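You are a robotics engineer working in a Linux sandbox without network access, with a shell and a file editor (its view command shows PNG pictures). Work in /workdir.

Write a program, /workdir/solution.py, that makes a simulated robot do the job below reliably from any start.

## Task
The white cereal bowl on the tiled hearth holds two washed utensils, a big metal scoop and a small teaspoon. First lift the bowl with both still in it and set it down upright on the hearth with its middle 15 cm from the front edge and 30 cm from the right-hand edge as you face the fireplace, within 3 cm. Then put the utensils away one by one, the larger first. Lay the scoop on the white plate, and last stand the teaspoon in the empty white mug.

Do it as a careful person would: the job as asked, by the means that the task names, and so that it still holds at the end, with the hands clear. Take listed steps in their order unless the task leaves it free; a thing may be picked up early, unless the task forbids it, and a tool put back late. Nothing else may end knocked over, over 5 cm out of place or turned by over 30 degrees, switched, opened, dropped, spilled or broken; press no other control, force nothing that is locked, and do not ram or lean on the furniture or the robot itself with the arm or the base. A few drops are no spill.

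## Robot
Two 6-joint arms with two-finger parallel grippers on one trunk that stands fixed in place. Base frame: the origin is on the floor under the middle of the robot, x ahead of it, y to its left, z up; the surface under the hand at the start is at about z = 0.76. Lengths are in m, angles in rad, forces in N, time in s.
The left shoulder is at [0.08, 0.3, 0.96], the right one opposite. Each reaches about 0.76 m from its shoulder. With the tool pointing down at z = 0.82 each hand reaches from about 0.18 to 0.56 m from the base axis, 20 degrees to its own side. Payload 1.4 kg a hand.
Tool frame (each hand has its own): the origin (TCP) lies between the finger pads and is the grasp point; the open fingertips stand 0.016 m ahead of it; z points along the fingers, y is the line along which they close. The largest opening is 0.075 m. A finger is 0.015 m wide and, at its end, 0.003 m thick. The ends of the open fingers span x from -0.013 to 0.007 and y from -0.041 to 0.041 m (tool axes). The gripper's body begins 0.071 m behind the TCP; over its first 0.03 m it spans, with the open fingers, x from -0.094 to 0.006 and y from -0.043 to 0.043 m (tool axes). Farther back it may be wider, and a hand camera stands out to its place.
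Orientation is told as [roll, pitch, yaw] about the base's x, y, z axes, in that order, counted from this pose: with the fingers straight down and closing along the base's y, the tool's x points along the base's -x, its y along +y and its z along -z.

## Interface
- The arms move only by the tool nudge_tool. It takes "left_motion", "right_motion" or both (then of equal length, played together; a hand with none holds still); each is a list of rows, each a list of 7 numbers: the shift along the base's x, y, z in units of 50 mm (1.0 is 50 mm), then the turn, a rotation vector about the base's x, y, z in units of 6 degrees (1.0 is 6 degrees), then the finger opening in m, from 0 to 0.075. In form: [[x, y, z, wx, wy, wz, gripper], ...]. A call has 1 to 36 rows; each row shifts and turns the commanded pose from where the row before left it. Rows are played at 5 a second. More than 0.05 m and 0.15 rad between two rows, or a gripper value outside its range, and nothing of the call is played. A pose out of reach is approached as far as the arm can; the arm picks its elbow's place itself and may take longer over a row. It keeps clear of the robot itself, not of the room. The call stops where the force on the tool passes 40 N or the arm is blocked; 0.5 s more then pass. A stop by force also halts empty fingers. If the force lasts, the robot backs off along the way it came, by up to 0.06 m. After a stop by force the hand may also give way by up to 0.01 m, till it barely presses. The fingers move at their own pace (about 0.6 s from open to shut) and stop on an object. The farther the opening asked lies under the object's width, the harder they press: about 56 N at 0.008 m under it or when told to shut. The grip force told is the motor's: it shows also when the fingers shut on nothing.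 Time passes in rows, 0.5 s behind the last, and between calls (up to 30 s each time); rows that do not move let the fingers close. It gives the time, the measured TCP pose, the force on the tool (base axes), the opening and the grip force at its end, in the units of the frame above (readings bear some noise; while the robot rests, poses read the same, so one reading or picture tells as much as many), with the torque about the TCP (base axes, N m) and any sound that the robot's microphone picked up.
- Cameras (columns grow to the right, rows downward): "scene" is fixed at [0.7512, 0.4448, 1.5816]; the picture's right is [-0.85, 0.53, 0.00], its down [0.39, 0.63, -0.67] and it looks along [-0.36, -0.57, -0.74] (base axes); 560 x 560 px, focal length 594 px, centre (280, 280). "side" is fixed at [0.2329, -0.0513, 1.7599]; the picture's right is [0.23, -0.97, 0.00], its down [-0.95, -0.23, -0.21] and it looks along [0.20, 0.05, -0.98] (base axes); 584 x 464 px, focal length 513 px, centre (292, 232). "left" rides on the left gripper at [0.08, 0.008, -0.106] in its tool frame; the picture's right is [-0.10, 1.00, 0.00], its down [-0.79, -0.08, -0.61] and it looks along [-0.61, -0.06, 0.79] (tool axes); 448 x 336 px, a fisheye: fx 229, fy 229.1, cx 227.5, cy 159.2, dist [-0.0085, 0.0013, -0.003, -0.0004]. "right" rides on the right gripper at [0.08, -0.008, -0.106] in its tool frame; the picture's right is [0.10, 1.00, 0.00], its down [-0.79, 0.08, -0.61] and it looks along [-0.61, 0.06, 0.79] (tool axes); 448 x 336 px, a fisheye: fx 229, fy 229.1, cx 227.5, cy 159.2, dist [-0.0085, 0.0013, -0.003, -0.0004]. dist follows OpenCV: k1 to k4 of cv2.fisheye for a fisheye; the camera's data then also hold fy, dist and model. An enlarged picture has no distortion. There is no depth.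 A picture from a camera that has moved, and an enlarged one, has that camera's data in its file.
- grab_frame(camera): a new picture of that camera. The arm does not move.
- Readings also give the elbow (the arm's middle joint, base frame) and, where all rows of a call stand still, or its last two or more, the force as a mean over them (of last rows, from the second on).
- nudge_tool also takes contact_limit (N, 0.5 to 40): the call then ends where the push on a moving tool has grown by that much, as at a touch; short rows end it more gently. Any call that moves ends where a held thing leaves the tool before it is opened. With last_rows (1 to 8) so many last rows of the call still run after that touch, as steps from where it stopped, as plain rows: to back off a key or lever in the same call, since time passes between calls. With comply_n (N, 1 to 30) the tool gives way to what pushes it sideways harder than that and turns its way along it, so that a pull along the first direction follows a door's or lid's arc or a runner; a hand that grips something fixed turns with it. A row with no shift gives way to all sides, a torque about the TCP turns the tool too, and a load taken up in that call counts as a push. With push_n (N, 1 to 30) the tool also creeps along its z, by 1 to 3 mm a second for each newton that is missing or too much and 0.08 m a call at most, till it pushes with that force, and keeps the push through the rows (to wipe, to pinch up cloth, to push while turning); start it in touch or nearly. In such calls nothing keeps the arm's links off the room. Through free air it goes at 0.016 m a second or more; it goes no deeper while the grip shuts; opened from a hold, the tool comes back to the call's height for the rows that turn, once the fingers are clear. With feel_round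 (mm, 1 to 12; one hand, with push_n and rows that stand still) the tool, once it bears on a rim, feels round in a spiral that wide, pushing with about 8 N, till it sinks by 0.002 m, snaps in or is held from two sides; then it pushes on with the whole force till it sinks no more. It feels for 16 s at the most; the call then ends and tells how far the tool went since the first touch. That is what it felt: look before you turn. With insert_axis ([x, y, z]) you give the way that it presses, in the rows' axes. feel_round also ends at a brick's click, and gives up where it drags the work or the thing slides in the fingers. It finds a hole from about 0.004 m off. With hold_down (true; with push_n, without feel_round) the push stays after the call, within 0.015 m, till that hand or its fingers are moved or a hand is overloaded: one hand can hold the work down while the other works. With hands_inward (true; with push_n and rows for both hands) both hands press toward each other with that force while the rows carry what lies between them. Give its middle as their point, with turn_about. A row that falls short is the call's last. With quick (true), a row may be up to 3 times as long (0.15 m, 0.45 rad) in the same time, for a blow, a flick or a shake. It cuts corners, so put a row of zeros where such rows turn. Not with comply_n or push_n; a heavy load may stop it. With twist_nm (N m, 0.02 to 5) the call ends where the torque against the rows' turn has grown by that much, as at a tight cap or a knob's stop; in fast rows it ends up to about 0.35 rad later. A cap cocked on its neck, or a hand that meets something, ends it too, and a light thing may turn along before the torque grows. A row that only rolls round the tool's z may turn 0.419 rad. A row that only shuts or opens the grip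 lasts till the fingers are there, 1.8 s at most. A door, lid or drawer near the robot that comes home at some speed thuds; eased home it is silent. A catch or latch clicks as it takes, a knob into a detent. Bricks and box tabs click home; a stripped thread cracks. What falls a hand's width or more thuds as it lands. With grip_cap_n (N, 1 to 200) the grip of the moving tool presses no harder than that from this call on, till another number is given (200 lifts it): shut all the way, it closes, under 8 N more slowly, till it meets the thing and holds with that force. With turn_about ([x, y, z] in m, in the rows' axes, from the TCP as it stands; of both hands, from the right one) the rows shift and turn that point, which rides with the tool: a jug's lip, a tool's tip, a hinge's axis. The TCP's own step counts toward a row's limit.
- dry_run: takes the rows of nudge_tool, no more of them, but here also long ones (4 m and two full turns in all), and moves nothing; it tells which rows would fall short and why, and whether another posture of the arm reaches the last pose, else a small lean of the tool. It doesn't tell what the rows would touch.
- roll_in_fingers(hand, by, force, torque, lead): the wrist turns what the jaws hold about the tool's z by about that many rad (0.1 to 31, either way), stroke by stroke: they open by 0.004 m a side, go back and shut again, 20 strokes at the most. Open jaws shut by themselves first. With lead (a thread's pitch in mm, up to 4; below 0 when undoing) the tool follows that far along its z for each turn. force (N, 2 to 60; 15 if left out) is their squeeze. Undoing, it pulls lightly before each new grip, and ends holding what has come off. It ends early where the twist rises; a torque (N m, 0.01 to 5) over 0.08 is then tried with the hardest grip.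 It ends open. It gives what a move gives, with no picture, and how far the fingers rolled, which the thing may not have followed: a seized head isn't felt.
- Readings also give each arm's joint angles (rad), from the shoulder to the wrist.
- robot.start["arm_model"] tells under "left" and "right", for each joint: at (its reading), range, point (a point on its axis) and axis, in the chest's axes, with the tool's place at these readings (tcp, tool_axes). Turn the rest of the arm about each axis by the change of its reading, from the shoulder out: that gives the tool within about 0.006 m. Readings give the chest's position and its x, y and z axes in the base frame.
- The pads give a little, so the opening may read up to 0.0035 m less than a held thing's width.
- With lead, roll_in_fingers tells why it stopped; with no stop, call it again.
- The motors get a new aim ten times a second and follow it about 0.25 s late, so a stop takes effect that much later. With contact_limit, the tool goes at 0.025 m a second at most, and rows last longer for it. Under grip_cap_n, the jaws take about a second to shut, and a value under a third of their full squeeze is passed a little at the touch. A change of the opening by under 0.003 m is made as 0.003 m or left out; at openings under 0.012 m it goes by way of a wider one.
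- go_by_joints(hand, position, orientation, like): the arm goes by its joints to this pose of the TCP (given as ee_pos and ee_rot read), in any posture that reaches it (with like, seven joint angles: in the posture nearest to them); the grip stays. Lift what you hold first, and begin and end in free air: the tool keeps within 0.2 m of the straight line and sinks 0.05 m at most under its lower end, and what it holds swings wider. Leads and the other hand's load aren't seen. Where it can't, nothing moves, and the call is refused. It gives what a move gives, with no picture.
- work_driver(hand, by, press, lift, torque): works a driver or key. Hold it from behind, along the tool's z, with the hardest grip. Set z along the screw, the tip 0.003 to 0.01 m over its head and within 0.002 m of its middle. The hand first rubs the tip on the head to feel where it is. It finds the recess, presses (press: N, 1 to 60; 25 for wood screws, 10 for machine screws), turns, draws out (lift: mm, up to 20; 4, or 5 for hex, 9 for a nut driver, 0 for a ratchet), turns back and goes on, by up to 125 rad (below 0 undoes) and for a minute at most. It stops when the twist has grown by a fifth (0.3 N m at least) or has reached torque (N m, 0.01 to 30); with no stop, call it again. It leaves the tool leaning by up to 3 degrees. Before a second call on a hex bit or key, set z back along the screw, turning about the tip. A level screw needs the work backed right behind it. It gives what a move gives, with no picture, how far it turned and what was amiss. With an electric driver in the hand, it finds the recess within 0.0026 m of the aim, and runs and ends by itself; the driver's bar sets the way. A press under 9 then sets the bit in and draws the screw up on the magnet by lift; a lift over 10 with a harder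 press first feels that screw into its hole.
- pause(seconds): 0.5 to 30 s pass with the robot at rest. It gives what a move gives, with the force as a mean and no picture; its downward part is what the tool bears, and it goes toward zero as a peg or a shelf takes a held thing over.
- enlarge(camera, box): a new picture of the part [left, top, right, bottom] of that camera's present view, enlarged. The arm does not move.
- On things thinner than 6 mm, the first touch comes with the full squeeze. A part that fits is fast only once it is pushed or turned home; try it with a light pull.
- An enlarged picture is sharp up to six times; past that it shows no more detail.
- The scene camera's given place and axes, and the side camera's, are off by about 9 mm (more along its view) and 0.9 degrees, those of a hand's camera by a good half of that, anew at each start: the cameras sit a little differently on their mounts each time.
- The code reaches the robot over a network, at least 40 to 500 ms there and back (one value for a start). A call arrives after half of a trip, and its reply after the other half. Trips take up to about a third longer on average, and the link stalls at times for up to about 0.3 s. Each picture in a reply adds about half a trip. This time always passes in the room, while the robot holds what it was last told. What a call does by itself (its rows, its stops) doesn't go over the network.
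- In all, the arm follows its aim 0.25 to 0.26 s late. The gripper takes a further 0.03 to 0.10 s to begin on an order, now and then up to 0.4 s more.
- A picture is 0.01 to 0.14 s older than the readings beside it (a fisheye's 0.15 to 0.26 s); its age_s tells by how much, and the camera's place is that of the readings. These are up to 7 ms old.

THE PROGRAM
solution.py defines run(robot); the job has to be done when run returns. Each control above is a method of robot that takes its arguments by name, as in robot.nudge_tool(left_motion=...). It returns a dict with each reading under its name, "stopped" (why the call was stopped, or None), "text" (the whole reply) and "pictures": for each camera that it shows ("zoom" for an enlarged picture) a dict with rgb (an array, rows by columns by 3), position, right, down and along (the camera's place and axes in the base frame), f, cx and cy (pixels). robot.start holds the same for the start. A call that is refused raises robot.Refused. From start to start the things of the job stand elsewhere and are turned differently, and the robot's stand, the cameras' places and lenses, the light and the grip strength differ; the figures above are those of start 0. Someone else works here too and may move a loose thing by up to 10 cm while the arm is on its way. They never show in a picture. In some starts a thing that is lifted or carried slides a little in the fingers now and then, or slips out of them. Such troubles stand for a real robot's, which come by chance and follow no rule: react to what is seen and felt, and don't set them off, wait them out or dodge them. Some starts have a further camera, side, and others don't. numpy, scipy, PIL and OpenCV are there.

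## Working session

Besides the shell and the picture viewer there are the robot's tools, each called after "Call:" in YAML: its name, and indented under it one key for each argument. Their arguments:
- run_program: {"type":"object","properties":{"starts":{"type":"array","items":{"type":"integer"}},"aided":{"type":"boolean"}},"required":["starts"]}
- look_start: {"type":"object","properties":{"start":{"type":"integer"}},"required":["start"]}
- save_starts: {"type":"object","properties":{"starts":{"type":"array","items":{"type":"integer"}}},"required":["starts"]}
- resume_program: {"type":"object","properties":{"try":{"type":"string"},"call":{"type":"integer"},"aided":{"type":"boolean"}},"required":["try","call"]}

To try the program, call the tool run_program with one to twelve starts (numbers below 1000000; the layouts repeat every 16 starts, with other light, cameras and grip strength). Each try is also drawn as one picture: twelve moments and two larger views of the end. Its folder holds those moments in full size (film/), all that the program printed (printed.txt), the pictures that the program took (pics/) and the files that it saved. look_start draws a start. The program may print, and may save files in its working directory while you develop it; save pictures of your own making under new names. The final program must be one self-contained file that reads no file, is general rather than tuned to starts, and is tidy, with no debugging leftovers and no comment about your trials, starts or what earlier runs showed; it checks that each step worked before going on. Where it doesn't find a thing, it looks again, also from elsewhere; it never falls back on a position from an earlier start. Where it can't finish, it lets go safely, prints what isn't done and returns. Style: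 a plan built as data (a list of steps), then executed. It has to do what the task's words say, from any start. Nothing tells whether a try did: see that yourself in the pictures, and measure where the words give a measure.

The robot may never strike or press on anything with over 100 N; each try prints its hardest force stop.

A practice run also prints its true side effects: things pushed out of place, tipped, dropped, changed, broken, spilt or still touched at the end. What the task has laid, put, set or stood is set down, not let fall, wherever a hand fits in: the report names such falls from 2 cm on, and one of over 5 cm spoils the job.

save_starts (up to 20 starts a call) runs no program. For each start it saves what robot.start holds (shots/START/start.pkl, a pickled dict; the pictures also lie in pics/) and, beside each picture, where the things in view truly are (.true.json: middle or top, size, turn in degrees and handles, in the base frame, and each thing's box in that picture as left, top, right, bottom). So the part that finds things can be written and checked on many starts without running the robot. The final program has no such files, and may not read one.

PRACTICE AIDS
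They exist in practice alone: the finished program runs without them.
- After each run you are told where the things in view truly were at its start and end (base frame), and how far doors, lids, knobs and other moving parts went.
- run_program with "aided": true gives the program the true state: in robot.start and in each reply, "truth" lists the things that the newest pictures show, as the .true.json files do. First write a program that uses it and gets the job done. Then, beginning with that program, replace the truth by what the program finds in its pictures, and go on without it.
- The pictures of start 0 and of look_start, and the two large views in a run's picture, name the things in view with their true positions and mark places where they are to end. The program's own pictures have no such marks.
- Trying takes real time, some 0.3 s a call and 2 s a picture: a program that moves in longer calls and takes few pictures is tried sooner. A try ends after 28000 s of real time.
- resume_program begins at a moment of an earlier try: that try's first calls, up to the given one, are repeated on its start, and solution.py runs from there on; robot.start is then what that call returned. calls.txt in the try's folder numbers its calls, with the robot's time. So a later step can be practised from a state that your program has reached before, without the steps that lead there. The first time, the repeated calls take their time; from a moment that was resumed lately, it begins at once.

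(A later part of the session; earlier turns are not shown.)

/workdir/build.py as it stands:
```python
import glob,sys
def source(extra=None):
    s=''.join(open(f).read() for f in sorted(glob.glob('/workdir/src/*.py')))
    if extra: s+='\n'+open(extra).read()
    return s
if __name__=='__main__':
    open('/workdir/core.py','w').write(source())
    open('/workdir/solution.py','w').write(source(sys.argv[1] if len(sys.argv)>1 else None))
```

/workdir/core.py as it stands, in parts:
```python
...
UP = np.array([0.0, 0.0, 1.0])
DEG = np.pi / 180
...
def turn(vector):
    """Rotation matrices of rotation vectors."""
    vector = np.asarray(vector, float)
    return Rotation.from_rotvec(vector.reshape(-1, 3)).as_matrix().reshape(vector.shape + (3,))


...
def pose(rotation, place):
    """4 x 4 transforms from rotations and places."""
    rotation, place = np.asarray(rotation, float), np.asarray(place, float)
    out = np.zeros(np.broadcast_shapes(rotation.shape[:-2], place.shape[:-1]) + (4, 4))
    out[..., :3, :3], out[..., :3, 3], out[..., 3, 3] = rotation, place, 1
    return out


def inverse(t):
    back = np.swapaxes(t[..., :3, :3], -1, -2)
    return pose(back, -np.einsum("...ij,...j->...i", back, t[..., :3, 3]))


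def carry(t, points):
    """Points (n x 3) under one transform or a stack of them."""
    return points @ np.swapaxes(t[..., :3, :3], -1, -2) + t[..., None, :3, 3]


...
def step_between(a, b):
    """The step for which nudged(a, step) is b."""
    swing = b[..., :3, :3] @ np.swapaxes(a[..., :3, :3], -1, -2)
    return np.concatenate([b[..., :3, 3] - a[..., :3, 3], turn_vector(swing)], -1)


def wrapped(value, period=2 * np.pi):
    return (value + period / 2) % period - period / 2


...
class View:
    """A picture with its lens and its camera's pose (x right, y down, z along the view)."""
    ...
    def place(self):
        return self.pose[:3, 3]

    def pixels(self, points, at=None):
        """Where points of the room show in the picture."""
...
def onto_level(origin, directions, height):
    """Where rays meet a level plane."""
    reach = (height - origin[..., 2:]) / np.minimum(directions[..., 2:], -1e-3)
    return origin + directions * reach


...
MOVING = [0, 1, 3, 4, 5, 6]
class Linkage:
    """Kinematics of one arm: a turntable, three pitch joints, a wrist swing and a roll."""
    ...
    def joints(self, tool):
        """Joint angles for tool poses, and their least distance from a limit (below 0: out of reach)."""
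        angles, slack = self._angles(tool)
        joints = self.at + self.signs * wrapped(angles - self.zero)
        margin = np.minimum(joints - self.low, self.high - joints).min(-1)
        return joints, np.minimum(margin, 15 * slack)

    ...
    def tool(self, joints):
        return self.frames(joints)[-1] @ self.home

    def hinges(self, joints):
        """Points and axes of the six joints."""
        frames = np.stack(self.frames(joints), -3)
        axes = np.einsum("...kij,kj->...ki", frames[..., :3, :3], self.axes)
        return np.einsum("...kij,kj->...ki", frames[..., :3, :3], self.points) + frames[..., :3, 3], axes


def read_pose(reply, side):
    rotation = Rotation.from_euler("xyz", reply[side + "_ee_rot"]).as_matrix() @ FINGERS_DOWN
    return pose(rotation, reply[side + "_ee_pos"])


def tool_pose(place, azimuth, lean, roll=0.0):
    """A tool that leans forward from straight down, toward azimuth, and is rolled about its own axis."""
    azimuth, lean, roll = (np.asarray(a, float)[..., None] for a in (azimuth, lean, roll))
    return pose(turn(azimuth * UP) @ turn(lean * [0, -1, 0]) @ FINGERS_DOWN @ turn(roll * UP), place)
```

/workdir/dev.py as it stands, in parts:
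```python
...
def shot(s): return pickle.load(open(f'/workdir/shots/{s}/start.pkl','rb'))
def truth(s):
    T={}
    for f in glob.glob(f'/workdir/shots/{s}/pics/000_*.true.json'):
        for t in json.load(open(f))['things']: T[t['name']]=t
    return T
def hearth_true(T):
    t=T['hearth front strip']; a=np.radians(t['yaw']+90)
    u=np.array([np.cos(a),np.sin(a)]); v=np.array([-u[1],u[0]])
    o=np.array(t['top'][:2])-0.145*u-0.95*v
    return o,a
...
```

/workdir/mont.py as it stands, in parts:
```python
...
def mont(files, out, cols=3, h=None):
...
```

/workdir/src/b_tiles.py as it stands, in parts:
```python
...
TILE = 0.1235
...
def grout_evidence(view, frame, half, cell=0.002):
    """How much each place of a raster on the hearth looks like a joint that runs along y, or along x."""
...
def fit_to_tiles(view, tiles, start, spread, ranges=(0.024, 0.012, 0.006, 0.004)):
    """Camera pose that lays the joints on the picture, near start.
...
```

Call:
run_program:
  starts: [0,2,5,8]

```text
start 0: the program ran to its end; ended at 165 s after 88 calls; force stops 0; side effects: none; picture: runs/004_start0/film.png
truly, at the start (base frame, m): cereal bowl middle [0.66, -0.076, 0.794], turned -90.0 degrees; hearth front strip top [0.445, 0.4, 0.76], turned -90.0 degrees; popcorn scoop middle [0.684, -0.079, 0.841], turned -78.0 degrees; side plate middle [0.493, 0.152, 0.77], turned -157.0 degrees; teaspoon middle [0.66, -0.077, 0.824], turned -90.0 degrees; mug middle [0.404, -0.06, 0.807], turned -5.0 degrees; salt shaker middle [0.64, -0.216, 0.804], turned -90.0 degrees; tumbler middle [0.66, -0.3, 0.806], turned -90.0 degrees; popcorn bowl middle [0.765, 0.537, 0.825], turned -90.0 degrees
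truly, at the end (base frame, m): cereal bowl middle [0.66, -0.076, 0.794], turned -90.0 degrees; hearth front strip top [0.445, 0.4, 0.76], turned -90.0 degrees; popcorn scoop middle [0.684, -0.079, 0.841], turned -78.0 degrees; side plate middle [0.493, 0.152, 0.77], turned -157.0 degrees; teaspoon middle [0.66, -0.077, 0.824], turned -90.0 degrees; mug middle [0.404, -0.06, 0.807], turned -5.0 degrees; tumbler middle [0.66, -0.3, 0.806], turned -90.0 degrees; salt shaker middle [0.64, -0.216, 0.804], turned -90.0 degrees; popcorn bowl middle [0.765, 0.537, 0.825], turned -90.0 degrees
truly, parts that move: orange can ring pull turns from 0 (shut) to 100 (open) degrees: -0 at the start, -0 to -0 on the way, -0 at the end; recorder play button slides from 0 (shut) to 2 (open) mm: -0 at the start, -0 to -0 on the way, -0 at the end
right [-3.  3.  2. 11.  2.  5.] [-3.  3.  2.  7.  2.  5.] [-5.82, 0.81, -1.98]
right [ -0.  -1.   8.   2. -10.   6.] [-0. -1.  7.  1. -9.  8.] [-3.93, -1.57, -0.46]
right [ 1.  1. -2. -2. 10. -3.] [ 1.  1. -2. -2. 10. -3.] [3.5, 1.42, 1.17]
right [  4.  -1.   3. -11.  -9.   4.] [  3.  -1.   2. -11.  -7.   5.] [2.48, 0.69, 1.58]
right [-3. -1.  0.  6. -3.  4.] [-2. -1.  1.  5. -5.  3.] [-3.4, -2.88, -2.03]
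right [-1.  0. -4. -7. 16.  4.] [-1.  0. -4. -7. 16.  4.] [4.53, -0.24, 1.45]
right [-1. -2.  3.  8. -2. -9.] [-1. -2.  3.  8. -2. -9.] [-2.06, -1.28, -0.85]
right [-1.  2. -3. -7.  6. 14.] [-0.  2. -3. -2.  7.  8.] [2.18, 0.77, 0.25]
right [  1.  -1.   2.  -2. -11.  -3.] [  1.  -1.   2.  -3. -12.  -3.] [-3.63, -3.34, -2.11]
right [ 1. -0. -3. -2. -4. -4.] [ 1. -0. -3. -2. -4. -4.] [3.89, 0.88, 1.39]
right [-1. -2.  5. -1.  3.  3.] [-1. -2.  5.  0.  1.  3.] [-0.64, -0.94, 0.84]
right [-2.  1.  2.  1. -5. -1.] [-2.  1.  2.  0. -5.  1.] [-5.52, -2.38, -2.53]
right [ 2. -0. -3. -8. -2. -2.] [ 2. -0. -3. -8. -0. -1.] [3.95, 1.78, 1.36]
right [-3.  1. -6. -6. 21. 12.] [-3.  0. -6. -8. 20. 12.] [0.81, 0.96, -0.51]
left [-2.  3.  1.  6.  3. -1.] [-2.  3.  1.  6.  3. -1.] [-4.07, 2.55, -2.12]
left [1. 2. 0. 2. 8. 8.] [1. 2. 0. 2. 8. 8.] [2.57, -0.96, 1.85]
left [  1.   3.   2.  -2. -12.   2.] [  1.   3.   2.  -2. -12.   2.] [-2.09, 2.46, -1.36]
left [ -0.  -3.  -1.   0.  13. -12.] [-1. -2. -1.  0. 12. -7.] [3.63, 0.18, 1.48]
left [ -1.  -3.   2.  -3.  -7. -10.] [ -1.  -3.   2.  -3.  -7. -10.] [-4.31, -0.69, -2.51]
left [ 0. -4.  0. -6.  2. -2.] [ 0. -4.  0. -6.  1. -3.] [1.5, -0.51, 1.33]
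left [ 3.  2. -2.  7. -2.  2.] [ 3.  2. -3.  7.  1.  1.] [2.93, 0.46, 0.54]
left [ 1.  2.  0.  1. -7.  7.] [ 1.  2.  0.  1. -7.  7.] [-1.26, 1.47, -0.84]
left [ -1.  -1.  -0.   3.   7. -10.] [-0. -1. -0.  1.  6. -6.] [1.15, -0.32, 0.39]
left [-1.  0.  0.  2. -3.  4.] [-1.  0.  0.  2. -3.  4.] [-2.91, -1.2, -1.09]
left [ -2.   1.  -1. -11.  -2.   6.] [ -2.   1.  -1. -11.  -2.   6.] [-3.79, 3.21, -2.41]
left [-2. -2.  1.  4. -6. -6.] [-2. -2.  1.  5. -4. -6.] [-0.48, -0.52, 0.69]
left [-2. -5.  4. -8. -4.  1.] [-2. -4.  4. -8. -4.  1.] [-4.59, -0.52, -1.35]
left [ 1.  3. -3. -3.  7.  8.] [ 1.  3. -3. -3.  7. 10.] [2.94, 0.11, 0.51]

start 2: the program ran to its end; ended at 157 s after 88 calls; force stops 0; side effects: none; picture: runs/004_start2/film.png
truly, at the start (base frame, m): cereal bowl middle [0.578, -0.02, 0.794], turned -90.0 degrees; hearth front strip top [0.445, 0.4, 0.76], turned -90.0 degrees; popcorn scoop middle [0.604, -0.024, 0.841], turned -76.0 degrees; side plate middle [0.43, 0.258, 0.77], turned -139.0 degrees; teaspoon middle [0.578, -0.021, 0.824], turned -90.0 degrees; mug middle [0.382, -0.032, 0.807], turned 75.0 degrees; salt shaker middle [0.558, -0.16, 0.804], turned -90.0 degrees; tumbler middle [0.66, -0.3, 0.806], turned -90.0 degrees; popcorn bowl middle [0.765, 0.537, 0.825], turned -90.0 degrees
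truly, at the end (base frame, m): cereal bowl middle [0.578, -0.02, 0.794], turned -90.0 degrees; hearth front strip top [0.445, 0.4, 0.76], turned -90.0 degrees; popcorn scoop middle [0.604, -0.024, 0.841], turned -76.0 degrees; side plate middle [0.43, 0.258, 0.77], turned -139.0 degrees; teaspoon middle [0.578, -0.021, 0.824], turned -90.0 degrees; mug middle [0.382, -0.032, 0.807], turned 75.0 degrees; tumbler middle [0.66, -0.3, 0.806], turned -90.0 degrees; salt shaker middle [0.558, -0.16, 0.804], turned -90.0 degrees; popcorn bowl middle [0.765, 0.537, 0.825], turned -90.0 degrees
truly, parts that move: orange can ring pull turns from 0 (shut) to 100 (open) degrees: -0 at the start, -0 to -0 on the way, -0 at the end
right [ 1. -1. -4. -6. 11. -5.] [ 1. -1. -4. -6. 11. -8.] [1.78, 1.74, 0.37]
right [ -0.  -1.   5.  -7. -13.   2.] [ -0.  -0.   6.  -6. -16.   2.] [-7.53, -1.97, -2.83]
right [  1.   0.   5.  11. -11.  -6.] [  1.   0.   5.  11. -11.  -6.] [2.07, 0.4, 1.46]
right [  2.  -2.  -3. -14.   6.  -4.] [  2.  -2.  -3. -14.   6.  -4.] [3.97, 2.48, 1.45]
right [-0.  2.  1.  7. -3.  3.] [-0.  2.  1.  7. -3.  3.] [-3.82, -0.61, -2.04]
right [ 4. -2.  1. -4. -9.  0.] [ 4. -2.  1. -4. -9.  0.] [1.74, -0.05, 0.75]
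right [ -1.   3.   3.   3. -11.  11.] [ -1.   2.   3.   4. -12.  10.] [-1.87, 0.5, -0.47]
right [-0. -0. -3.  5. 12. -5.] [-0. -0. -3.  5. 12. -5.] [3.09, 2.28, 1.22]
right [-3. -0.  2. -2.  1. -0.] [-3. -0.  2. -1. -1. -0.] [-4.22, -2.23, -1.15]
right [ 3.  2. -1. -2. -3.  8.] [ 3.  2. -1. -5. -0.  8.] [3.18, 2.01, 1.32]
right [ 0.  0. -1. -7. 10.  8.] [ 0.  0. -1. -8. 10.  8.] [2.98, 0.05, 1.39]
right [  0.  -1.   3.   8. -13.  -7.] [  0.  -0.   3.   8. -11.  -6.] [-0.73, -0.59, 0.38]
right [  0.  -2.   3.   3. -12. -11.] [  0.  -2.   3.   3. -12. -11.] [-4.73, -1.76, -2.05]
right [ 1.  3. -4.  9. 10. -3.] [ 0.  3. -4.  9. 10. -3.] [4.43, 0.38, 1.13]
left [-2.  1.  2. -3.  5. -6.] [-1.  1.  2. -3.  1. -5.] [-0.44, 0.29, 0.53]
left [ 3.  0. -6. 11.  9.  9.] [ 3.  0. -6.  9.  7.  9.] [2.42, -1.04, -0.45]
left [ -0.  -1.  -4.   6.  14. -11.] [ -0.  -1.  -4.   6.  14. -11.] [2.49, -0.33, 0.27]
left [ 3. -0.  0. -4.  3. -9.] [ 3. -0.  0. -4.  3. -9.] [2.64, -0.34, 0.84]
left [ 1.  2.  1. -1. -9.  5.] [  1.   2.   1.  -2. -10.   5.] [-3.87, 3.05, -2.17]
left [  1.  -2.  -4.  -4.  14. -10.] [ 1. -2. -4. -4. 14. -8.] [4.14, -0.62, 1.43]
left [ 2.  0. -2.  1. 10.  2.] [ 2.  0. -2.  1. 10.  4.] [3.56, -0.29, 0.96]
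left [ 0.  1.  3. -5. -7. -5.] [ 0.  1.  3. -5. -7. -5.] [-3.31, 1.67, -1.68]
left [ 2.  1. -1.  4.  5.  4.] [ 2. -0. -1.  4.  5.  3.] [3.21, -1.1, 1.21]
left [-1.  3.  2. 11. -2.  3.] [-1.  3.  2. 11. -2.  3.] [-4.55, 3.32, -1.12]
left [  3.  -3.  -1.   1.  -1. -11.] [  3.  -3.  -1.   2.   0. -10.] [2.46, -1.02, 0.28]
left [  1.   2.   3. -11.  -5.   3.] [  1.   1.   3. -11.  -5.   1.] [-5.02, 5.84, -2.6]
left [  3.  -1.  -0.   7.  -0. -10.] [  3.  -1.  -1.   7.  -0. -10.] [2.77, -1.59, 1.62]
left [ 0.  0. -0.  0.  6.  3.] [ 0.  0. -0.  0.  6.  3.] [2.46, -1.45, 1.87]

start 5: the program ran to its end; ended at 180 s after 88 calls; force stops 0; side effects: none; picture: runs/004_start5/film.png
truly, at the start (base frame, m): cereal bowl middle [0.604, -0.02, 0.794], turned -90.0 degrees; hearth front strip top [0.445, 0.4, 0.76], turned -90.0 degrees; popcorn scoop middle [0.628, -0.023, 0.841], turned -78.0 degrees; side plate middle [0.509, 0.205, 0.77], turned -79.0 degrees; teaspoon middle [0.604, -0.021, 0.824], turned -90.0 degrees; mug middle [0.411, -0.077, 0.807], turned -133.0 degrees; salt shaker middle [0.584, -0.16, 0.804], turned -90.0 degrees; tumbler middle [0.66, -0.3, 0.806], turned -90.0 degrees; popcorn bowl middle [0.765, 0.537, 0.825], turned -90.0 degrees
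truly, at the end (base frame, m): cereal bowl middle [0.604, -0.02, 0.794], turned -90.0 degrees; hearth front strip top [0.445, 0.4, 0.76], turned -90.0 degrees; popcorn scoop middle [0.628, -0.023, 0.841], turned -78.0 degrees; side plate middle [0.509, 0.205, 0.77], turned -79.0 degrees; teaspoon middle [0.604, -0.021, 0.824], turned -90.0 degrees; mug middle [0.411, -0.077, 0.807], turned -133.0 degrees; tumbler middle [0.66, -0.3, 0.806], turned -90.0 degrees; salt shaker middle [0.584, -0.16, 0.804], turned -90.0 degrees; popcorn bowl middle [0.765, 0.537, 0.825], turned -90.0 degrees
truly, parts that move: orange can ring pull turns from 0 (shut) to 100 (open) degrees: -0 at the start, -0 to -0 on the way, -0 at the end; cassette slot flap turns from 0 (shut) to 90 (open) degrees: -0 at the start, -0 to -0 on the way, -0 at the end
right [-0. -0. -3.  1. 18. -6.] [-0. -0. -3.  1. 18. -6.] [3.08, 1.63, 0.94]
right [  2.  -1.  -2.  -6.  11. -11.] [  2.  -1.  -2.  -6.  11. -11.] [2.72, 1.89, 1.15]
right [-2.  3.  1.  6. -7. 14.] [-1.  2.  1.  4. -7. 14.] [-2.65, 0.29, -0.98]
right [-4.  2.  2.  2.  3. -2.] [-4.  2.  2.  2.  3. -4.] [-4.32, 0.33, -1.14]
right [-2.  1. -2. -5.  0. -5.] [-2.  1. -2. -5.  0. -5.] [-4.07, 0.97, -2.04]
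right [ 2.  1. -3. -6. 10.  7.] [ 2.  1. -3. -6. 11.  8.] [3.32, 1.35, 1.55]
right [-2.  2.  2.  2. -8. -1.] [-2.  2.  2.  3. -9. -1.] [-3.61, 0.09, -1.77]
right [ 2. -4. -2. -8. 11.  2.] [ 2. -4. -2. -8. 11.  2.] [4.23, 0.58, 1.81]
right [ 2. -0. -1. -3.  5. -2.] [ 2. -1. -1. -5.  5. -2.] [2.97, 0.2, 1.12]
right [ -0.   0.   0.   9.   2. -10.] [ -0.   0.  -0.   9.   2. -10.] [3.21, 1.06, 1.1]
right [-0. -0. -0. -4. 10.  6.] [-1. -0. -0. -4. 10.  6.] [2.38, 0.39, 1.46]
right [-4. -2. -3.  4. 19. -6.] [-4. -2. -3.  4. 19. -6.] [-2.49, -2.32, -1.46]
right [ 0. -3.  0. -3. -6.  1.] [ 0. -3.  0. -3. -7.  1.] [-3.78, -2.76, -2.77]
right [-1. -1.  6.  2. -6. -7.] [-1. -1.  6.  2. -6. -7.] [-1.41, 0.64, 1.18]
left [-2.  3.  3.  4. -8. -4.] [-2.  3.  3.  4. -8. -4.] [0.14, 0.23, 0.87]
left [ 1.  0. -4.  5. 12. -8.] [ 1.  0. -4.  6. 14. -7.] [4.0, -0.72, 1.64]
left [ 1. -0.  2. -7. -5. -5.] [ 1.  0.  2. -7. -5. -5.] [-1.86, 1.12, -0.93]
left [ 1.  0.  3. -8. -2. 11.] [ 1.  0.  2. -8. -2. 11.] [-1.56, 2.43, -0.97]
left [-1. -4. -1. -7. 14. -3.] [-1. -4. -1. -4. 15. -3.] [1.76, -2.51, 1.34]
left [-1.  1.  0.  0. -7.  5.] [-1.  1.  1.  0. -7.  6.] [-2.7, 0.83, -1.76]
left [-0. -1.  3.  8. -7. -7.] [ 0.  0.  3.  8. -9. -5.] [-6.95, -0.43, -2.92]
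left [  0.  -2.   6.  -6.  -6. -16.] [ -0.  -2.   6.  -6.  -6. -16.] [0.21, -0.12, 1.06]
left [ 4.  3. -1.  4.  3.  6.] [ 4.  3. -1.  4.  3.  6.] [3.96, 0.26, 1.25]
left [ 1.  3. -2.  6.  8. -3.] [ 1.  2. -2.  8.  8. -3.] [3.24, -1.25, 1.17]
left [ -2.  -1.   3.  -7.  -5. -10.] [ -2.  -0.   3.  -7.  -8. -10.] [-5.97, 2.78, -2.89]
left [ 2. -1. -1. -3. 11.  1.] [ 2. -1. -1. -5. 10.  1.] [2.58, -1.3, 1.77]
left [-0. -0.  6.  7. -1. -6.] [-0. -0.  5.  7. -1. -6.] [0.04, -0.46, 1.62]
left [-0. -0.  0.  6. -2. -8.] [-0.  0.  0.  6. -2. -8.] [-4.16, -2.03, -1.97]

start 8: the program ran to its end; ended at 174 s after 88 calls; force stops 0; side effects: none; picture: runs/004_start8/film.png
truly, at the start (base frame, m): cereal bowl middle [0.709, 0.03, 0.794], turned -90.0 degrees; hearth front strip top [0.395, 0.45, 0.76], turned -90.0 degrees; popcorn scoop middle [0.734, 0.026, 0.841], turned -77.0 degrees; side plate middle [0.46, 0.301, 0.77], turned 161.0 degrees; teaspoon middle [0.709, 0.029, 0.824], turned -90.0 degrees; mug middle [0.335, 0.068, 0.807], turned 127.0 degrees; tumbler middle [0.61, -0.25, 0.806], turned -90.0 degrees; salt shaker middle [0.689, -0.11, 0.804], turned -90.0 degrees; popcorn bowl middle [0.715, 0.587, 0.825], turned -90.0 degrees
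truly, at the end (base frame, m): cereal bowl middle [0.709, 0.03, 0.794], turned -90.0 degrees; hearth front strip top [0.395, 0.45, 0.76], turned -90.0 degrees; popcorn scoop middle [0.734, 0.026, 0.841], turned -77.0 degrees; side plate middle [0.46, 0.301, 0.77], turned 161.0 degrees; teaspoon middle [0.709, 0.029, 0.824], turned -90.0 degrees; mug middle [0.335, 0.068, 0.807], turned 127.0 degrees; tumbler middle [0.61, -0.25, 0.806], turned -90.0 degrees; popcorn bowl middle [0.715, 0.587, 0.825], turned -90.0 degrees
truly, parts that move: orange can ring pull turns from 0 (shut) to 100 (open) degrees: -0 at the start, -0 to -0 on the way, -0 at the end; sound switch slides from 0 (shut) to 7 (open) mm: 0 at the start, 0 to 0 on the way, 0 at the end; repeat switch slides from 0 (shut) to 7 (open) mm: 0 at the start, 0 to 0 on the way, 0 at the end; key lock switch slides from 0 (shut) to 7 (open) mm: 0 at the start, 0 to 0 on the way, 0 at the end; recorder counter reset button slides from 0 (shut) to 2 (open) mm: -0 at the start, -0 to -0 on the way, -0 at the end; recorder stop button slides from 0 (shut) to 2 (open) mm: -0 at the start, -0 to -0 on the way, -0 at the end; recorder record button slides from 0 (shut) to 2 (open) mm: -0 at the start, -0 to -0 on the way, -0 at the end
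right [ -0.  -3.  -4. -11.  13.  -3.] [ -0.  -3.  -4. -13.  14.  -2.] [4.6, -0.14, 1.35]
right [ 2.  0. -3.  5.  4. -6.] [ 1.  0. -3.  6.  6. -5.] [1.61, 0.37, -0.13]
right [ 1.  0. -4. -8. 20.  3.] [ 1.  0. -4. -8. 20.  3.] [3.47, -0.02, 1.18]
right [ 0. -1. -1.  1.  4. -8.] [ 0. -1. -1. -1.  4. -8.] [0.07, -0.24, -0.49]
right [-1. -1. -5.  2. 13. -5.] [-1. -1. -5.  2. 13. -5.] [-0.08, -1.03, -2.09]
right [ -0.   0.  -2. -10.  10.   6.] [ -0.  -0.  -2. -10.  10.   6.] [2.45, -0.18, 1.38]
right [-0. -1.  4. 15. -6. -6.] [-1. -1.  4. 14. -8. -4.] [-3.84, -2.29, -1.58]
right [-0.  2. -3. -6. 18. 13.] [-0.  2. -3. -6. 18. 13.] [4.27, 0.72, 1.63]
right [ 0. -2.  3. 11. -0. -6.] [ 0. -2.  3. 11. -2. -6.] [-3.1, -4.3, -1.52]
right [ 1.  2. -1. -4. 10. 11.] [ 1.  2. -1. -6. 11. 11.] [3.44, 1.18, 1.18]
right [  1.  -3.   2.  -2. -11.   0.] [  1.  -3.   2.  -2. -11.   0.] [-3.56, -3.21, -1.35]
right [-1. -2.  1.  6.  9. -1.] [-1. -2.  1.  7. 10.  1.] [-3.12, -2.95, -1.16]
right [ 4.  1. -1. -1. -6. -2.] [ 4.  1. -1. -1. -6. -2.] [4.35, 0.72, 1.39]
right [  3.  -1.   0.  -4.   0. -14.] [  3.  -1.  -0.  -4.   0. -14.] [3.43, -0.56, 0.85]
left [ 1. -0. -0.  2.  6. -8.] [ 1. -0. -1.  1.  7. -8.] [2.64, -0.27, 1.87]
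left [-0.  0.  3.  8. -2. -2.] [-0.  0.  3.  8.  0. -2.] [0.17, -0.55, 1.54]
left [-1.  2. -0.  2. -3. 12.] [-1.  2. -0.  2. -3.  6.] [-2.99, 1.2, -1.92]
left [ -3.  -3.   1. -10.   5.   2.] [ -3.  -3.   1. -10.   4.   2.] [-5.36, -0.19, -2.39]
left [-0.  2.  4. -1. -8. 13.] [-0.  2.  5. -1. -8. 13.] [-6.59, 1.95, -2.7]
left [ 3. -2. -1. -9. -2. -5.] [ 3. -1. -1. -9.  0. -5.] [2.7, -0.25, 1.21]
left [-1.  5.  1. 10.  1. -3.] [-1.  5.  1. 10.  1. -3.] [-2.94, 3.61, -1.98]
left [ 3. -1. -1.  1. -2. -6.] [ 3. -1. -1.  1. -2. -6.] [2.4, -0.54, 0.77]
left [-1.  1.  2. -9. -1.  4.] [-1.  1.  1. -8. -0.  4.] [1.64, -0.71, 1.6]
left [ 3. -1. -0.  3. -1.  3.] [ 2. -1. -0.  5.  1.  2.] [2.78, -1.14, 1.61]
left [ 2.  2. -0.  9.  4.  4.] [ 2.  2. -0.  9.  4.  3.] [3.14, -0.64, 1.45]
left [ -2.  -3.   4.  -0.  -5. -13.] [ -2.  -1.   4.   1.  -5. -10.] [-6.68, 2.74, -2.6]
left [ 3. -3. -5. -3.  1. -8.] [ 3. -3. -5. -3.  2. -6.] [5.6, -0.43, 1.94]
left [ 1. -1. -4.  4. 12.  3.] [ 1. -1. -4.  2. 11.  3.] [3.07, -0.24, 0.14]
```

```bash
cd /workdir; ls runs runs/*start8; cat runs/*start8/printed.txt | cut -c1-200
```

```text
runs:
003_start2
004_start0
004_start2
004_start5
004_start8

runs/004_start8:
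calls.txt
film
film.png
log.pkl
pics
printed.txt
solution.py
right [ -0.  -3.  -4. -11.  13.  -3.] [ -0.  -3.  -4. -13.  14.  -2.] [4.6, -0.14, 1.35]
right [ 2.  0. -3.  5.  4. -6.] [ 1.  0. -3.  6.  6. -5.] [1.61, 0.37, -0.13]
right [ 1.  0. -4. -8. 20.  3.] [ 1.  0. -4. -8. 20.  3.] [3.47, -0.02, 1.18]
right [ 0. -1. -1.  1.  4. -8.] [ 0. -1. -1. -1.  4. -8.] [0.07, -0.24, -0.49]
right [-1. -1. -5.  2. 13. -5.] [-1. -1. -5.  2. 13. -5.] [-0.08, -1.03, -2.09]
right [ -0.   0.  -2. -10.  10.   6.] [ -0.  -0.  -2. -10.  10.   6.] [2.45, -0.18, 1.38]
right [-0. -1.  4. 15. -6. -6.] [-1. -1.  4. 14. -8. -4.] [-3.84, -2.29, -1.58]
right [-0.  2. -3. -6. 18. 13.] [-0.  2. -3. -6. 18. 13.] [4.27, 0.72, 1.63]
right [ 0. -2.  3. 11. -0. -6.] [ 0. -2.  3. 11. -2. -6.] [-3.1, -4.3, -1.52]
right [ 1.  2. -1. -4. 10. 11.] [ 1.  2. -1. -6. 11. 11.] [3.44, 1.18, 1.18]
right [  1.  -3.   2.  -2. -11.   0.] [  1.  -3.   2.  -2. -11.   0.] [-3.56, -3.21, -1.35]
right [-1. -2.  1.  6.  9. -1.] [-1. -2.  1.  7. 10.  1.] [-3.12, -2.95, -1.16]
right [ 4.  1. -1. -1. -6. -2.] [ 4.  1. -1. -1. -6. -2.] [4.35, 0.72, 1.39]
right [  3.  -1.   0.  -4.   0. -14.] [  3.  -1.  -0.  -4.   0. -14.] [3.43, -0.56, 0.85]
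left [ 1. -0. -0.  2.  6. -8.] [ 1. -0. -1.  1.  7. -8.] [2.64, -0.27, 1.87]
left [-0.  0.  3.  8. -2. -2.] [-0.  0.  3.  8.  0. -2.] [0.17, -0.55, 1.54]
left [-1.  2. -0.  2. -3. 12.] [-1.  2. -0.  2. -3.  6.] [-2.99, 1.2, -1.92]
left [ -3.  -3.   1. -10.   5.   2.] [ -3.  -3.   1. -10.   4.   2.] [-5.36, -0.19, -2.39]
left [-0.  2.  4. -1. -8. 13.] [-0.  2.  5. -1. -8. 13.] [-6.59, 1.95, -2.7]
left [ 3. -2. -1. -9. -2. -5.] [ 3. -1. -1. -9.  0. -5.] [2.7, -0.25, 1.21]
left [-1.  5.  1. 10.  1. -3.] [-1.  5.  1. 10.  1. -3.] [-2.94, 3.61, -1.98]
left [ 3. -1. -1.  1. -2. -6.] [ 3. -1. -1.  1. -2. -6.] [2.4, -0.54, 0.77]
left [-1.  1.  2. -9. -1.  4.] [-1.  1.  1. -8. -0.  4.] [1.64, -0.71, 1.6]
left [ 3. -1. -0.  3. -1.  3.] [ 2. -1. -0.  5.  1.  2.] [2.78, -1.14, 1.61]
left [ 2.  2. -0.  9.  4.  4.] [ 2.  2. -0.  9.  4.  3.] [3.14, -0.64, 1.45]
left [ -2.  -3.   4.  -0.  -5. -13.] [ -2.  -1.   4.   1.  -5. -10.] [-6.68, 2.74, -2.6]
left [ 3. -3. -5. -3.  1. -8.] [ 3. -3. -5. -3.  2. -6.] [5.6, -0.43, 1.94]
left [ 1. -1. -4.  4. 12.  3.] [ 1. -1. -4.  2. 11.  3.] [3.07, -0.24, 0.14]
```

```bash
cd /workdir; cat >> src/b_tiles.py <<'EOF'

def search_tiles(view, tiles, start, pivot, span):
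    """Poses within span of turning about pivot that roughly lay the joints on the picture, best first."""
    view.pose = start
    half, cell = 0.5, 0.002
    foot = np.round(carry(inverse(tiles), view.place[None])[0] / TILE) * [TILE, TILE, 0]
    frame = tiles @ pose(np.eye(3), foot)
    rng = np.random.default_rng(0)
    steps = np.arange(-span, span + 1e-6, 1.2 * DEG)
    swings = np.stack(np.meshgrid(steps, steps, steps, indexing="ij"), -1).reshape(-1, 3)
    rotations = turn(swings)
    poses = pose(rotations, pivot - rotations @ pivot) @ start
    local = inverse(frame) @ poses
    score = np.zeros(len(poses))
    for axis, evidence in enumerate(grout_evidence(view, frame, half, cell)):
        places = np.argwhere(evidence > 0.5) * cell - half
        points = carry(frame, np.c_[places, np.zeros(len(places))])
        weight = np.linalg.norm(points - view.place, axis=1) ** -2.0
        if len(points) < 50:
            continue
        rays = (points[rng.choice(len(points), 250, p=weight / weight.sum())] - view.place) @ start[:3, :3]
        hits = onto_level(local[:, None, :3, 3], rays @ np.swapaxes(local[:, :3, :3], 1, 2), 0)
        score += np.exp(-0.5 * (wrapped(hits[..., axis], TILE) / 0.006) ** 2).mean(1)
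    cube = score.reshape((len(steps),) * 3)
    peaks = np.flatnonzero((cube == ndimage.maximum_filter(cube, 3)).ravel())
    return poses[peaks[np.argsort(-score[peaks])][:3]]

EOF
python3 build.py; cat > t_hand.py <<'EOF'
from dev import *
from core import *
import time,sys
np.set_printoptions(precision=1,suppress=True,linewidth=150)
out={}
for s in [0,2,5,8]:
    log=pickle.load(open(f'runs/004_start{s}/log.pkl','rb'))
    o,a=hearth_true(truth(s)); H=pose(turn(a*UP),[o[0],o[1],0.76]); G=H@pose(np.eye(3),[0.113,0.108,0])
    for side,T,r,pic in log[1:]:
        t0=time.time()
        v=View(pic); R=read_pose(r,side)
        c=[fit_to_tiles(v,G,p,(0.015,0.05)) for p in search_tiles(v,G,v.told,R[:3,3],8.4*DEG)]
        P,n,I=max(c,key=lambda x:x[1])
        true=P@inverse(v.told)@R
        e=step_between(R,true)
        out.setdefault((s,side),[]).append((r,v.told,P,n,I,T))
        if s==0 or n<40: print(s,side,[x[1] for x in c],e[:3]*1000,e[3:]/DEG,np.sqrt(np.diag(np.linalg.inv(I)))[:3]*1000,np.array(r[side+'_joint angles'])[MOVING],round(time.time()-t0,2))
pickle.dump(out,open('hand_loc.pkl','wb'))
EOF
python3 t_hand.py
```

```text
0 right [124, 45, 122] [-2.8  3.7  2.8] [-2.5 -0.6  0.5] [0.6 0.7 0.8] [-0.1  0.6  1.   0.7  1.7 -0.4] 0.3
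0 right [133, 130, 132] [-4.   3.2  0.8] [-2.5 -0.8  0.6] [0.5 0.4 0.5] [0.3 0.7 1.1 0.5 1.9 1.1] 0.22
0 right [131, 132, 32] [120.3   2.6   3.4] [-2.6 -1.3  0.3] [0.5 0.6 0.7] [ 0.1 -0.1  2.   0.4  1.7 -0.3] 0.22
0 right [138, 135, 22] [-3.2  0.3  1.4] [-2.7 -1.3  0.8] [0.5 0.6 0.6] [-0.  -0.4  2.1  0.7  1.5  0. ] 0.24
0 right [224, 28, 14] [-1.8  2.7 -0.7] [-1.9 -1.8  1.7] [0.2 0.3 0.3] [0.5 0.3 1.4 1.1 1.7 0.3] 0.29
0 right [181, 180, 49] [-4.6  4.3 -1.3] [-2.3 -0.8  1.9] [0.4 0.4 0.5] [-0.1  0.2  1.6  1.   1.5  1.3] 0.33
0 right [230, 230, 232] [-1.8  3.7 -0.3] [-2.3 -2.3  0.9] [0.4 0.4 0.4] [ 0.4  0.6  1.   1.1  1.5 -0.2] 0.26
0 right [135, 136, 41] [-5.1  5.2  0.8] [-2.4 -1.5  0.9] [0.4 0.5 0.7] [0.4 0.  1.9 0.3 1.7 1.1] 0.23
0 right [199, 198, 199] [-3.8  5.5 -1.8] [-2.1 -2.3  1. ] [0.4 0.4 0.4] [0.7 0.4 1.4 0.7 1.6 1.2] 0.33
0 right [212, 211, 13] [-1.1  2.7  0.4] [-2.2 -1.6  2.2] [0.3 0.4 0.4] [ 0.1  0.3  1.4  1.4  1.6 -0.8] 0.31
0 right [152, 152, 16] [-4.5  4.5  0.2] [-2.4 -1.4  0.7] [0.3 0.4 0.4] [0.5 0.6 1.3 0.4 1.9 1.5] 0.23
0 right [180, 180, 180] [-2.2  7.2  3.4] [-2.5 -1.9  0.8] [0.4 0.3 0.4] [ 0.4  0.7  0.9  0.8  1.8 -1. ] 0.26
0 right [149, 149, 151] [-123.3    4.7    0.1] [-1.8 -2.7  1.8] [0.4 0.4 0.6] [ 0.5  0.4  1.3  1.2  1.5 -1. ] 0.29
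0 right [206, 42, 6] [-4.4  5.3 -1. ] [-2.5 -1.3  1.5] [0.4 0.4 0.5] [0.2 0.4 1.3 0.9 1.5 1. ] 0.29
0 left [235, 236, 14] [ -11.6 -125.5    7.3] [-0.9 -2.   3.3] [0.3 0.4 0.3] [0.5 0.4 1.2 1.1 1.5 0.3] 0.28
0 left [146, 64, 145] [-14.7   4.9   5.8] [-1.9 -1.1  3. ] [0.6 0.6 0.6] [ 0.5 -0.1  1.9  0.8  1.5 -0.5] 0.25
0 left [136, 45, 88] [-12.4   4.1   4.3] [-0.6 -0.9  3.3] [0.6 0.6 0.5] [ 0.7  0.4  1.3  1.1  1.3 -0.3] 0.3
0 left [242, 49, 21] [-6.5 -3.4  8.9] [-0.1 -2.4  3.2] [0.3 0.3 0.4] [-0.   0.1  1.8  0.9  1.5  0.7] 0.28
0 left [219, 218, 218] [-2.3 -3.8 11. ] [ 0.4 -2.4  3.2] [0.4 0.4 0.4] [-0.   0.4  1.3  1.1  1.6  1.3] 0.29
0 left [107, 107, 107] [-6.  -8.2  7.8] [-1.3 -3.4  2.3] [0.7 0.6 0.7] [-0.1  0.4  1.4  0.5  1.9  0.6] 0.21
0 left [231, 233, 232] [-130.4   -3.5    9.6] [-0.8 -2.7  3.2] [0.4 0.4 0.4] [-0.1  0.3  1.5  0.8  1.7  0.7] 0.26
0 left [164, 163, 44] [-11.9   2.2   6.4] [-0.8 -2.2  3.3] [0.5 0.5 0.5] [ 0.6  0.3  1.4  1.2  1.6 -0.4] 0.28
0 left [224, 223, 226] [-133.    -3.2    9.6] [-1.3 -2.2  3. ] [0.3 0.4 0.5] [ 0.1 -0.4  2.2  0.7  1.5  0.7] 0.26
0 left [164, 161, 83] [-14.    1.8   6.5] [-1.1 -0.5  2.7] [0.4 0.5 0.5] [-0.1  0.2  1.7  0.7  1.1 -0.3] 0.23
0 left [108, 34, 107] [-15.1   6.1   4.5] [-1.8 -0.3  2.8] [0.6 0.6 0.8] [ 0.6  0.3  1.4  0.7  1.5 -0.7] 0.33
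0 left [162, 164, 36] [-10.1 119.2   9.5] [-0.9 -1.3  3.2] [0.4 0.4 0.6] [0.3 0.6 1.2 0.8 1.4 1. ] 0.29
0 left [178, 179, 178] [-10.9 117.5   7.5] [-1.4 -2.3  2.8] [0.3 0.4 0.4] [-0.1  0.6  1.1  0.8  1.6  0.1] 0.26
0 left [158, 158, 74] [-13.3  11.5   7.9] [-1.4 -0.6  3.1] [0.4 0.5 0.5] [ 0.1  0.1  1.8  0.6  1.4 -1.7] 0.29
```

```bash
cd /workdir; sed -i 's/P,n,I=max(c,key=lambda x:x\[1\])/P,n,I=max(c,key=lambda x:x[1]*(np.linalg.norm(x[0][:3,3]-v.told[:3,3])<0.05))/; s/if s==0 or n<40/if n<60/' t_hand.py; python3 t_hand.py; cat > t_model.py <<'EOF'
from dev import *
from core import *
np.set_printoptions(precision=1,suppress=True,linewidth=170)
D=pickle.load(open('hand_loc.pkl','rb'))
def basis(L,q,tcp,R,kind):
    pts,ax=L.hinges(q)
    J=np.c_[np.cross(ax,tcp-pts),ax].T  # 6x6
    cols=[];sig=[]
    cols.append(J); sig+= [0.02]*6
    B=np.zeros((6,6)); B[:3,:3]=np.eye(3); B[3:,3:]=np.eye(3); B[:3,3:]=np.cross(np.eye(3),tcp-L.base).T
    cols.append(B); sig+=[0.006]*3+[0.005]*3
    M=np.zeros((6,6)); M[:3,:3]=R; M[3:,3:]=R
    cols.append(M); sig+=[0.008]*3+[0.01]*3
    if kind>=1:
        masses=[(1,(pts[1]+pts[2])/2,1.4),(2,(pts[2]+pts[3])/2,1.0),(3,pts[4],0.45),(4,pts[5],0.4),(5,tcp-R@[0.044,0,0.09],0.6)]
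        tau=np.array([sum(np.cross(c-pts[j],[0,0,-9.8*m])@ax[j] for k,c,m in masses if k>=j) for j in range(6)])
        cols.append(J*tau); sig+=[0.003,0.003,0.003,0.01,0.01,0.01]
    if kind>=2:
        cols.append(J*np.tanh(tau/0.1)); sig+=[0.005]*6
    if kind>=3:
        cols.append(J*(q-L.at)); sig+=[0.005]*6
    return np.hstack(cols),np.array(sig)
for kind in range(4):
  allr=[]
  for (s,side),obs in D.items():
    d=shot(s); L=Linkage(d['arm_model'][side],np.array(d['chest position']))
    A=[];y=[]
    for r,told,P,n,I,T in obs:
        R=read_pose(r,side); true=P@inverse(told)@R
        a,sig=basis(L,np.array(r[side+'_joint angles'])[MOVING],R[:3,3],R[:3,:3],kind)
        A.append(a); y.append(step_between(R,true))
    A=np.array(A);y=np.array(y); w=np.array([1/0.001]*3+[1/0.004]*3)
    def fit(idx):
        M=(A[idx]*w[:,None]).reshape(-1,A.shape[2]); return np.linalg.solve(M.T@M+np.diag(sig**-2.),M.T@(y[idx]*w).ravel())
    res=np.array([y[i]-A[i]@fit([j for j in range(len(A)) if j!=i]) for i in range(len(A))])
    allr.append(res)
    p=fit(list(range(len(A))))
    if kind==1: print(s,side,'dq',p[:6]/DEG,'base',p[6:9]*1000,p[9:12]/DEG,'tool',p[12:15]*1000,p[15:18]/DEG,'k',p[18:]*1000, 'mean',y.mean(0)[:3]*1000)
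  allr=np.vstack(allr); print(kind,'LOO rms',np.sqrt((allr**2).mean(0))*1000,'max',np.abs(allr).max(0)*1000)
EOF
python3 t_model.py
```

```text
0 LOO rms [0.6 1.1 0.7 3.6 2.9 3. ] max [ 2.1  2.3  2.3 10.3  6.3  6.7]
0 right dq [ 0.5 -0.6  0.1 -0.8  1.6 -1.5] base [-4.8  4.5 -2.8] [-0.2 -0.6  0. ] tool [ 0.1 -0.9  1.6] [ 0.3  0.2 -0.4] k [0.  1.  0.3 2.6 3.5 0. ] mean [-3.   4.   0.6]
0 left dq [ 0.4 -0.6  0.  -1.4  1.3  2.8] base [-7.6  3.1 -2.7] [ 0.  -0.7 -0. ] tool [ 4.8 -4.  -6.6] [ 0.3 -0.4 -0.7] k [0.  1.1 0.5 5.2 8.7 0. ] mean [-10.4  -0.3   7.6]
2 right dq [-0.1  0.1  0.3  1.4  0.4 -0.9] base [ 4.7  5.3 -2.2] [-0.  -0.8 -0. ] tool [ 10.9  -1.7 -13.9] [ 0.2  0.2 -0.2] k [0.  0.6 0.2 6.  5.8 0. ] mean [-12.   -6.9   5.7]
2 left dq [ 0.2 -0.2  0.4  0.9  0.8  1.6] base [ 3.6  1.4 -4.1] [ 0.  -0.8 -0. ] tool [ 0.6 -1.4 -2.8] [-0.4  0.  -0.4] k [ 0.   0.8 -0.   4.3  8.6 -0. ] mean [-4.1  2.  -1.6]
5 right dq [0.3 0.1 0.4 2.1 0.3 0.1] base [ 8.8  0.2 -2.2] [ 0.1 -1.2  0. ] tool [-9.5 -3.6  3.5] [-0.1 -0.   0. ] k [0.  0.9 1.1 4.9 3.7 0. ] mean [ 3.7  3.6 -4.8]
5 left dq [ 0.1  0.  -0.3  0.3  0.  -1.2] base [-2.1  1.  -3.9] [ 0.1 -0.7 -0. ] tool [ 2.3  3.3 -3.7] [0.1 0.5 0.3] k [ 0.   0.9 -0.5  3.6  9.1  0. ] mean [-5.   2.   1.6]
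8 right dq [-0.2 -0.1  0.5  1.  -0.2  1.9] base [ 4.9  1.5 -1.7] [-0.1 -0.6 -0. ] tool [ 3.4  0.2 -6. ] [-0.   0.3  0.5] k [0.  0.8 0.3 2.6 5.9 0. ] mean [-6.1 -0.5 -1.6]
8 left dq [ 0.4 -0.  -0.4 -0.1  0.7  2.6] base [-5.8  3.3 -3.3] [ 0.  -0.5 -0. ] tool [-4.7 -0.9  3.7] [-0.1 -0.  -0.7] k [ 0.   0.8 -1.   4.5  5.  -0.1] mean [-1.7 -1.1 -0.3]
1 LOO rms [0.5 1.1 0.5 3.2 2.2 3. ] max [1.8 2.6 1.6 9.3 5.8 6.7]
2 LOO rms [0.5 1.1 0.5 3.1 2.1 2.9] max [1.8 2.6 1.6 9.1 5.5 6.1]
3 LOO rms [0.5 1.1 0.5 3.  1.9 2.5] max [1.5 2.7 1.5 8.5 5.6 5.9]
```

```bash
cd /workdir; cat > exp2.py <<'EOF'
import pickle
def run(robot):
    s=robot.start; log=[]
    T0={t['name']:t for t in s['truth']}
    def mover(side):
        L=Linkage(s['arm_model'][side],np.array(s['chest position']))
        st={'cmd':read_pose(s,side)}
        def go(T,grip=0.075):
            cmd=st['cmd']
            q0,_=L.joints(cmd); q1,m=L.joints(T)
            if m<0: print('unreach',m)
            n=min(36,int(max(4,np.abs(q1-q0).max()/0.07,np.linalg.norm(T[:3,3]-cmd[:3,3])/0.025,np.linalg.norm(step_between(cmd,T)[3:])/0.08)))
            f=np.linspace(0,1,n+1)[1:]
            P=L.tool(q0+(q1-q0)*f[:,None]); P[:,2,3]=np.maximum(P[:,2,3],min(cmd[2,3],T[2,3])); P[-1]=T
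            rows=[]
            for p in P:
                e=step_between(cmd,p); rows.append([*(e[:3]/0.05),*(e[3:]/(6*DEG)),grip]); cmd=p
            st['cmd']=cmd
            r=robot.nudge_tool(**{side+'_motion':[[float(x) for x in w] for w in rows]})
            if r['stopped']: print('stopped',r['stopped'])
            return r
        return go,st
    def zoom(cam,X,half,p=None):
        v=View(p or s['pictures'][cam]); px=v.pixels(np.array(X,float)); h=half*v.focal[0]/np.linalg.norm(np.array(X)-v.place)
        b=[max(0,px[0]-h),max(0,px[1]-h),min(v.size[0],px[0]+h),min(v.size[1],px[1]+h)]
        return robot.enlarge(camera=cam,box=[int(x) for x in b])['pictures']['zoom']
    goL,stL=mover('left'); goR,stR=mover('right')
    pl=np.array(T0['side plate']['centre']); b=np.array(T0['cereal bowl']['centre'])
    for g in (0.075,0.04,0.0):
        r=goL(tool_pose([pl[0]-0.05,pl[1],0.83],0,0),g)
        z=robot.enlarge(camera='left',box=[134,100,324,290])['pictures']['zoom']; log.append(('fing',r,z))
    goL(tool_pose([pl[0]-0.05,pl[1],0.95],0,0))
    for az,lean,roll in [(0,1.4,0),(0,1.4,1.57),(-0.9,1.2,-1.57)]:
        T=tool_pose([0.55,0.15,0.98],az,lean,roll)
        r=goL(T)
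        for cam in ('scene','side'):
            log.append(('grip',r,zoom(cam,T[:3,3]-0.08*T[:3,2],0.17)))
    for side,go,poses in [('left',goL,[([b[0]-0.02,b[1]+0.2,0.9],-1.2,0.6,0),([b[0]+0.07,b[1]+0.13,0.92],-1.0,0.7,0.6),([b[0]-0.05,b[1]+0.03,0.95],-0.5,0.1,0),([0.35,0.35,1.0],0,0.2,0)]),
                          ('right',goR,[([0.4,-0.3,0.97],0,0,0),([b[0]-0.14,b[1]-0.1,0.9],0.6,0.6,0),([b[0]+0.03,b[1]-0.17,0.93],1.2,0.6,0),([b[0]+0.02,b[1]-0.05,0.96],0.5,0.4,0),([b[0]-0.17,b[1]-0.02,0.88],0.3,0.9,0)])]:
        for k,p in enumerate(poses):
            r=go(tool_pose(*p))
            if (side,k) in (('left',3),('right',0)): continue
            g=robot.grab_frame(camera=side)['pictures'][side]
            log.append(('obj',side,r,g,zoom(side,b+[0.01,0,0.03],0.13,g)))
    pickle.dump(log,open('log.pkl','wb'))
EOF
python3 build.py exp2.py
```

```text
(no output)
```

Call:
run_program:
  starts: [5]
  aided: true

```text
start 5: the program crashed; ended at 40 s after 23 calls; force stops 0; side effects: none; picture: runs/005_start5/film.png
truly, at the start (base frame, m): cereal bowl middle [0.604, -0.02, 0.794], turned -90.0 degrees; hearth front strip top [0.445, 0.4, 0.76], turned -90.0 degrees; popcorn scoop middle [0.628, -0.023, 0.841], turned -78.0 degrees; side plate middle [0.509, 0.205, 0.77], turned -79.0 degrees; teaspoon middle [0.604, -0.021, 0.824], turned -90.0 degrees; mug middle [0.411, -0.077, 0.807], turned -133.0 degrees; salt shaker middle [0.584, -0.16, 0.804], turned -90.0 degrees; tumbler middle [0.66, -0.3, 0.806], turned -90.0 degrees; popcorn bowl middle [0.765, 0.537, 0.825], turned -90.0 degrees
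truly, at the end (base frame, m): cereal bowl middle [0.604, -0.02, 0.794], turned -90.0 degrees; hearth front strip top [0.445, 0.4, 0.76], turned -90.0 degrees; popcorn scoop middle [0.628, -0.023, 0.841], turned -78.0 degrees; side plate middle [0.509, 0.205, 0.77], turned -79.0 degrees; teaspoon middle [0.604, -0.021, 0.824], turned -90.0 degrees; mug middle [0.411, -0.077, 0.807], turned -133.0 degrees; salt shaker middle [0.584, -0.16, 0.804], turned -90.0 degrees; tumbler middle [0.66, -0.3, 0.806], turned -90.0 degrees; orange drink can middle [0.911, 0.282, 0.825], turned -108.0 degrees; popcorn bowl middle [0.765, 0.537, 0.825], turned -90.0 degrees
truly, parts that move: key lock switch slides from 0 (shut) to 7 (open) mm: 0 at the start, 0 to 0 on the way, 0 at the end
unreach -0.31538465368350865
unreach -1.5350951935711832
Traceback (most recent call last):
  File "solution.py", line 401, in run
    r=go(tool_pose(*p))
  File "solution.py", line 379, in go
    r=robot.nudge_tool(**{side+'_motion':[[float(x) for x in w] for w in rows]})
Refused: row 17 steps farther than a row can; nothing moved
```

```bash
cd /workdir; python3 -c "
from dev import *; from mont import mont
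log=pickle.load(open('runs/005_start5/log.pkl','rb'))
g=lambda im:np.clip(255*(im[...,::-1]/255.)**0.6,0,255).astype(np.uint8)
mont([g(l[2]['rgb']) for l in log if l[0] in('fing','grip')],'v/a.png',3,500)
mont([g(l[4]['rgb']) for l in log if l[0]=='obj'],'v/b.png',4,448)
"
```

```text
Traceback (most recent call last):
  File "<string>", line 3, in <module>
    log=pickle.load(open('runs/005_start5/log.pkl','rb'))
                    ~~~~^^^^^^^^^^^^^^^^^^^^^^^^^^^^^^^^
FileNotFoundError: [Errno 2] No such file or directory: 'runs/005_start5/log.pkl'
```

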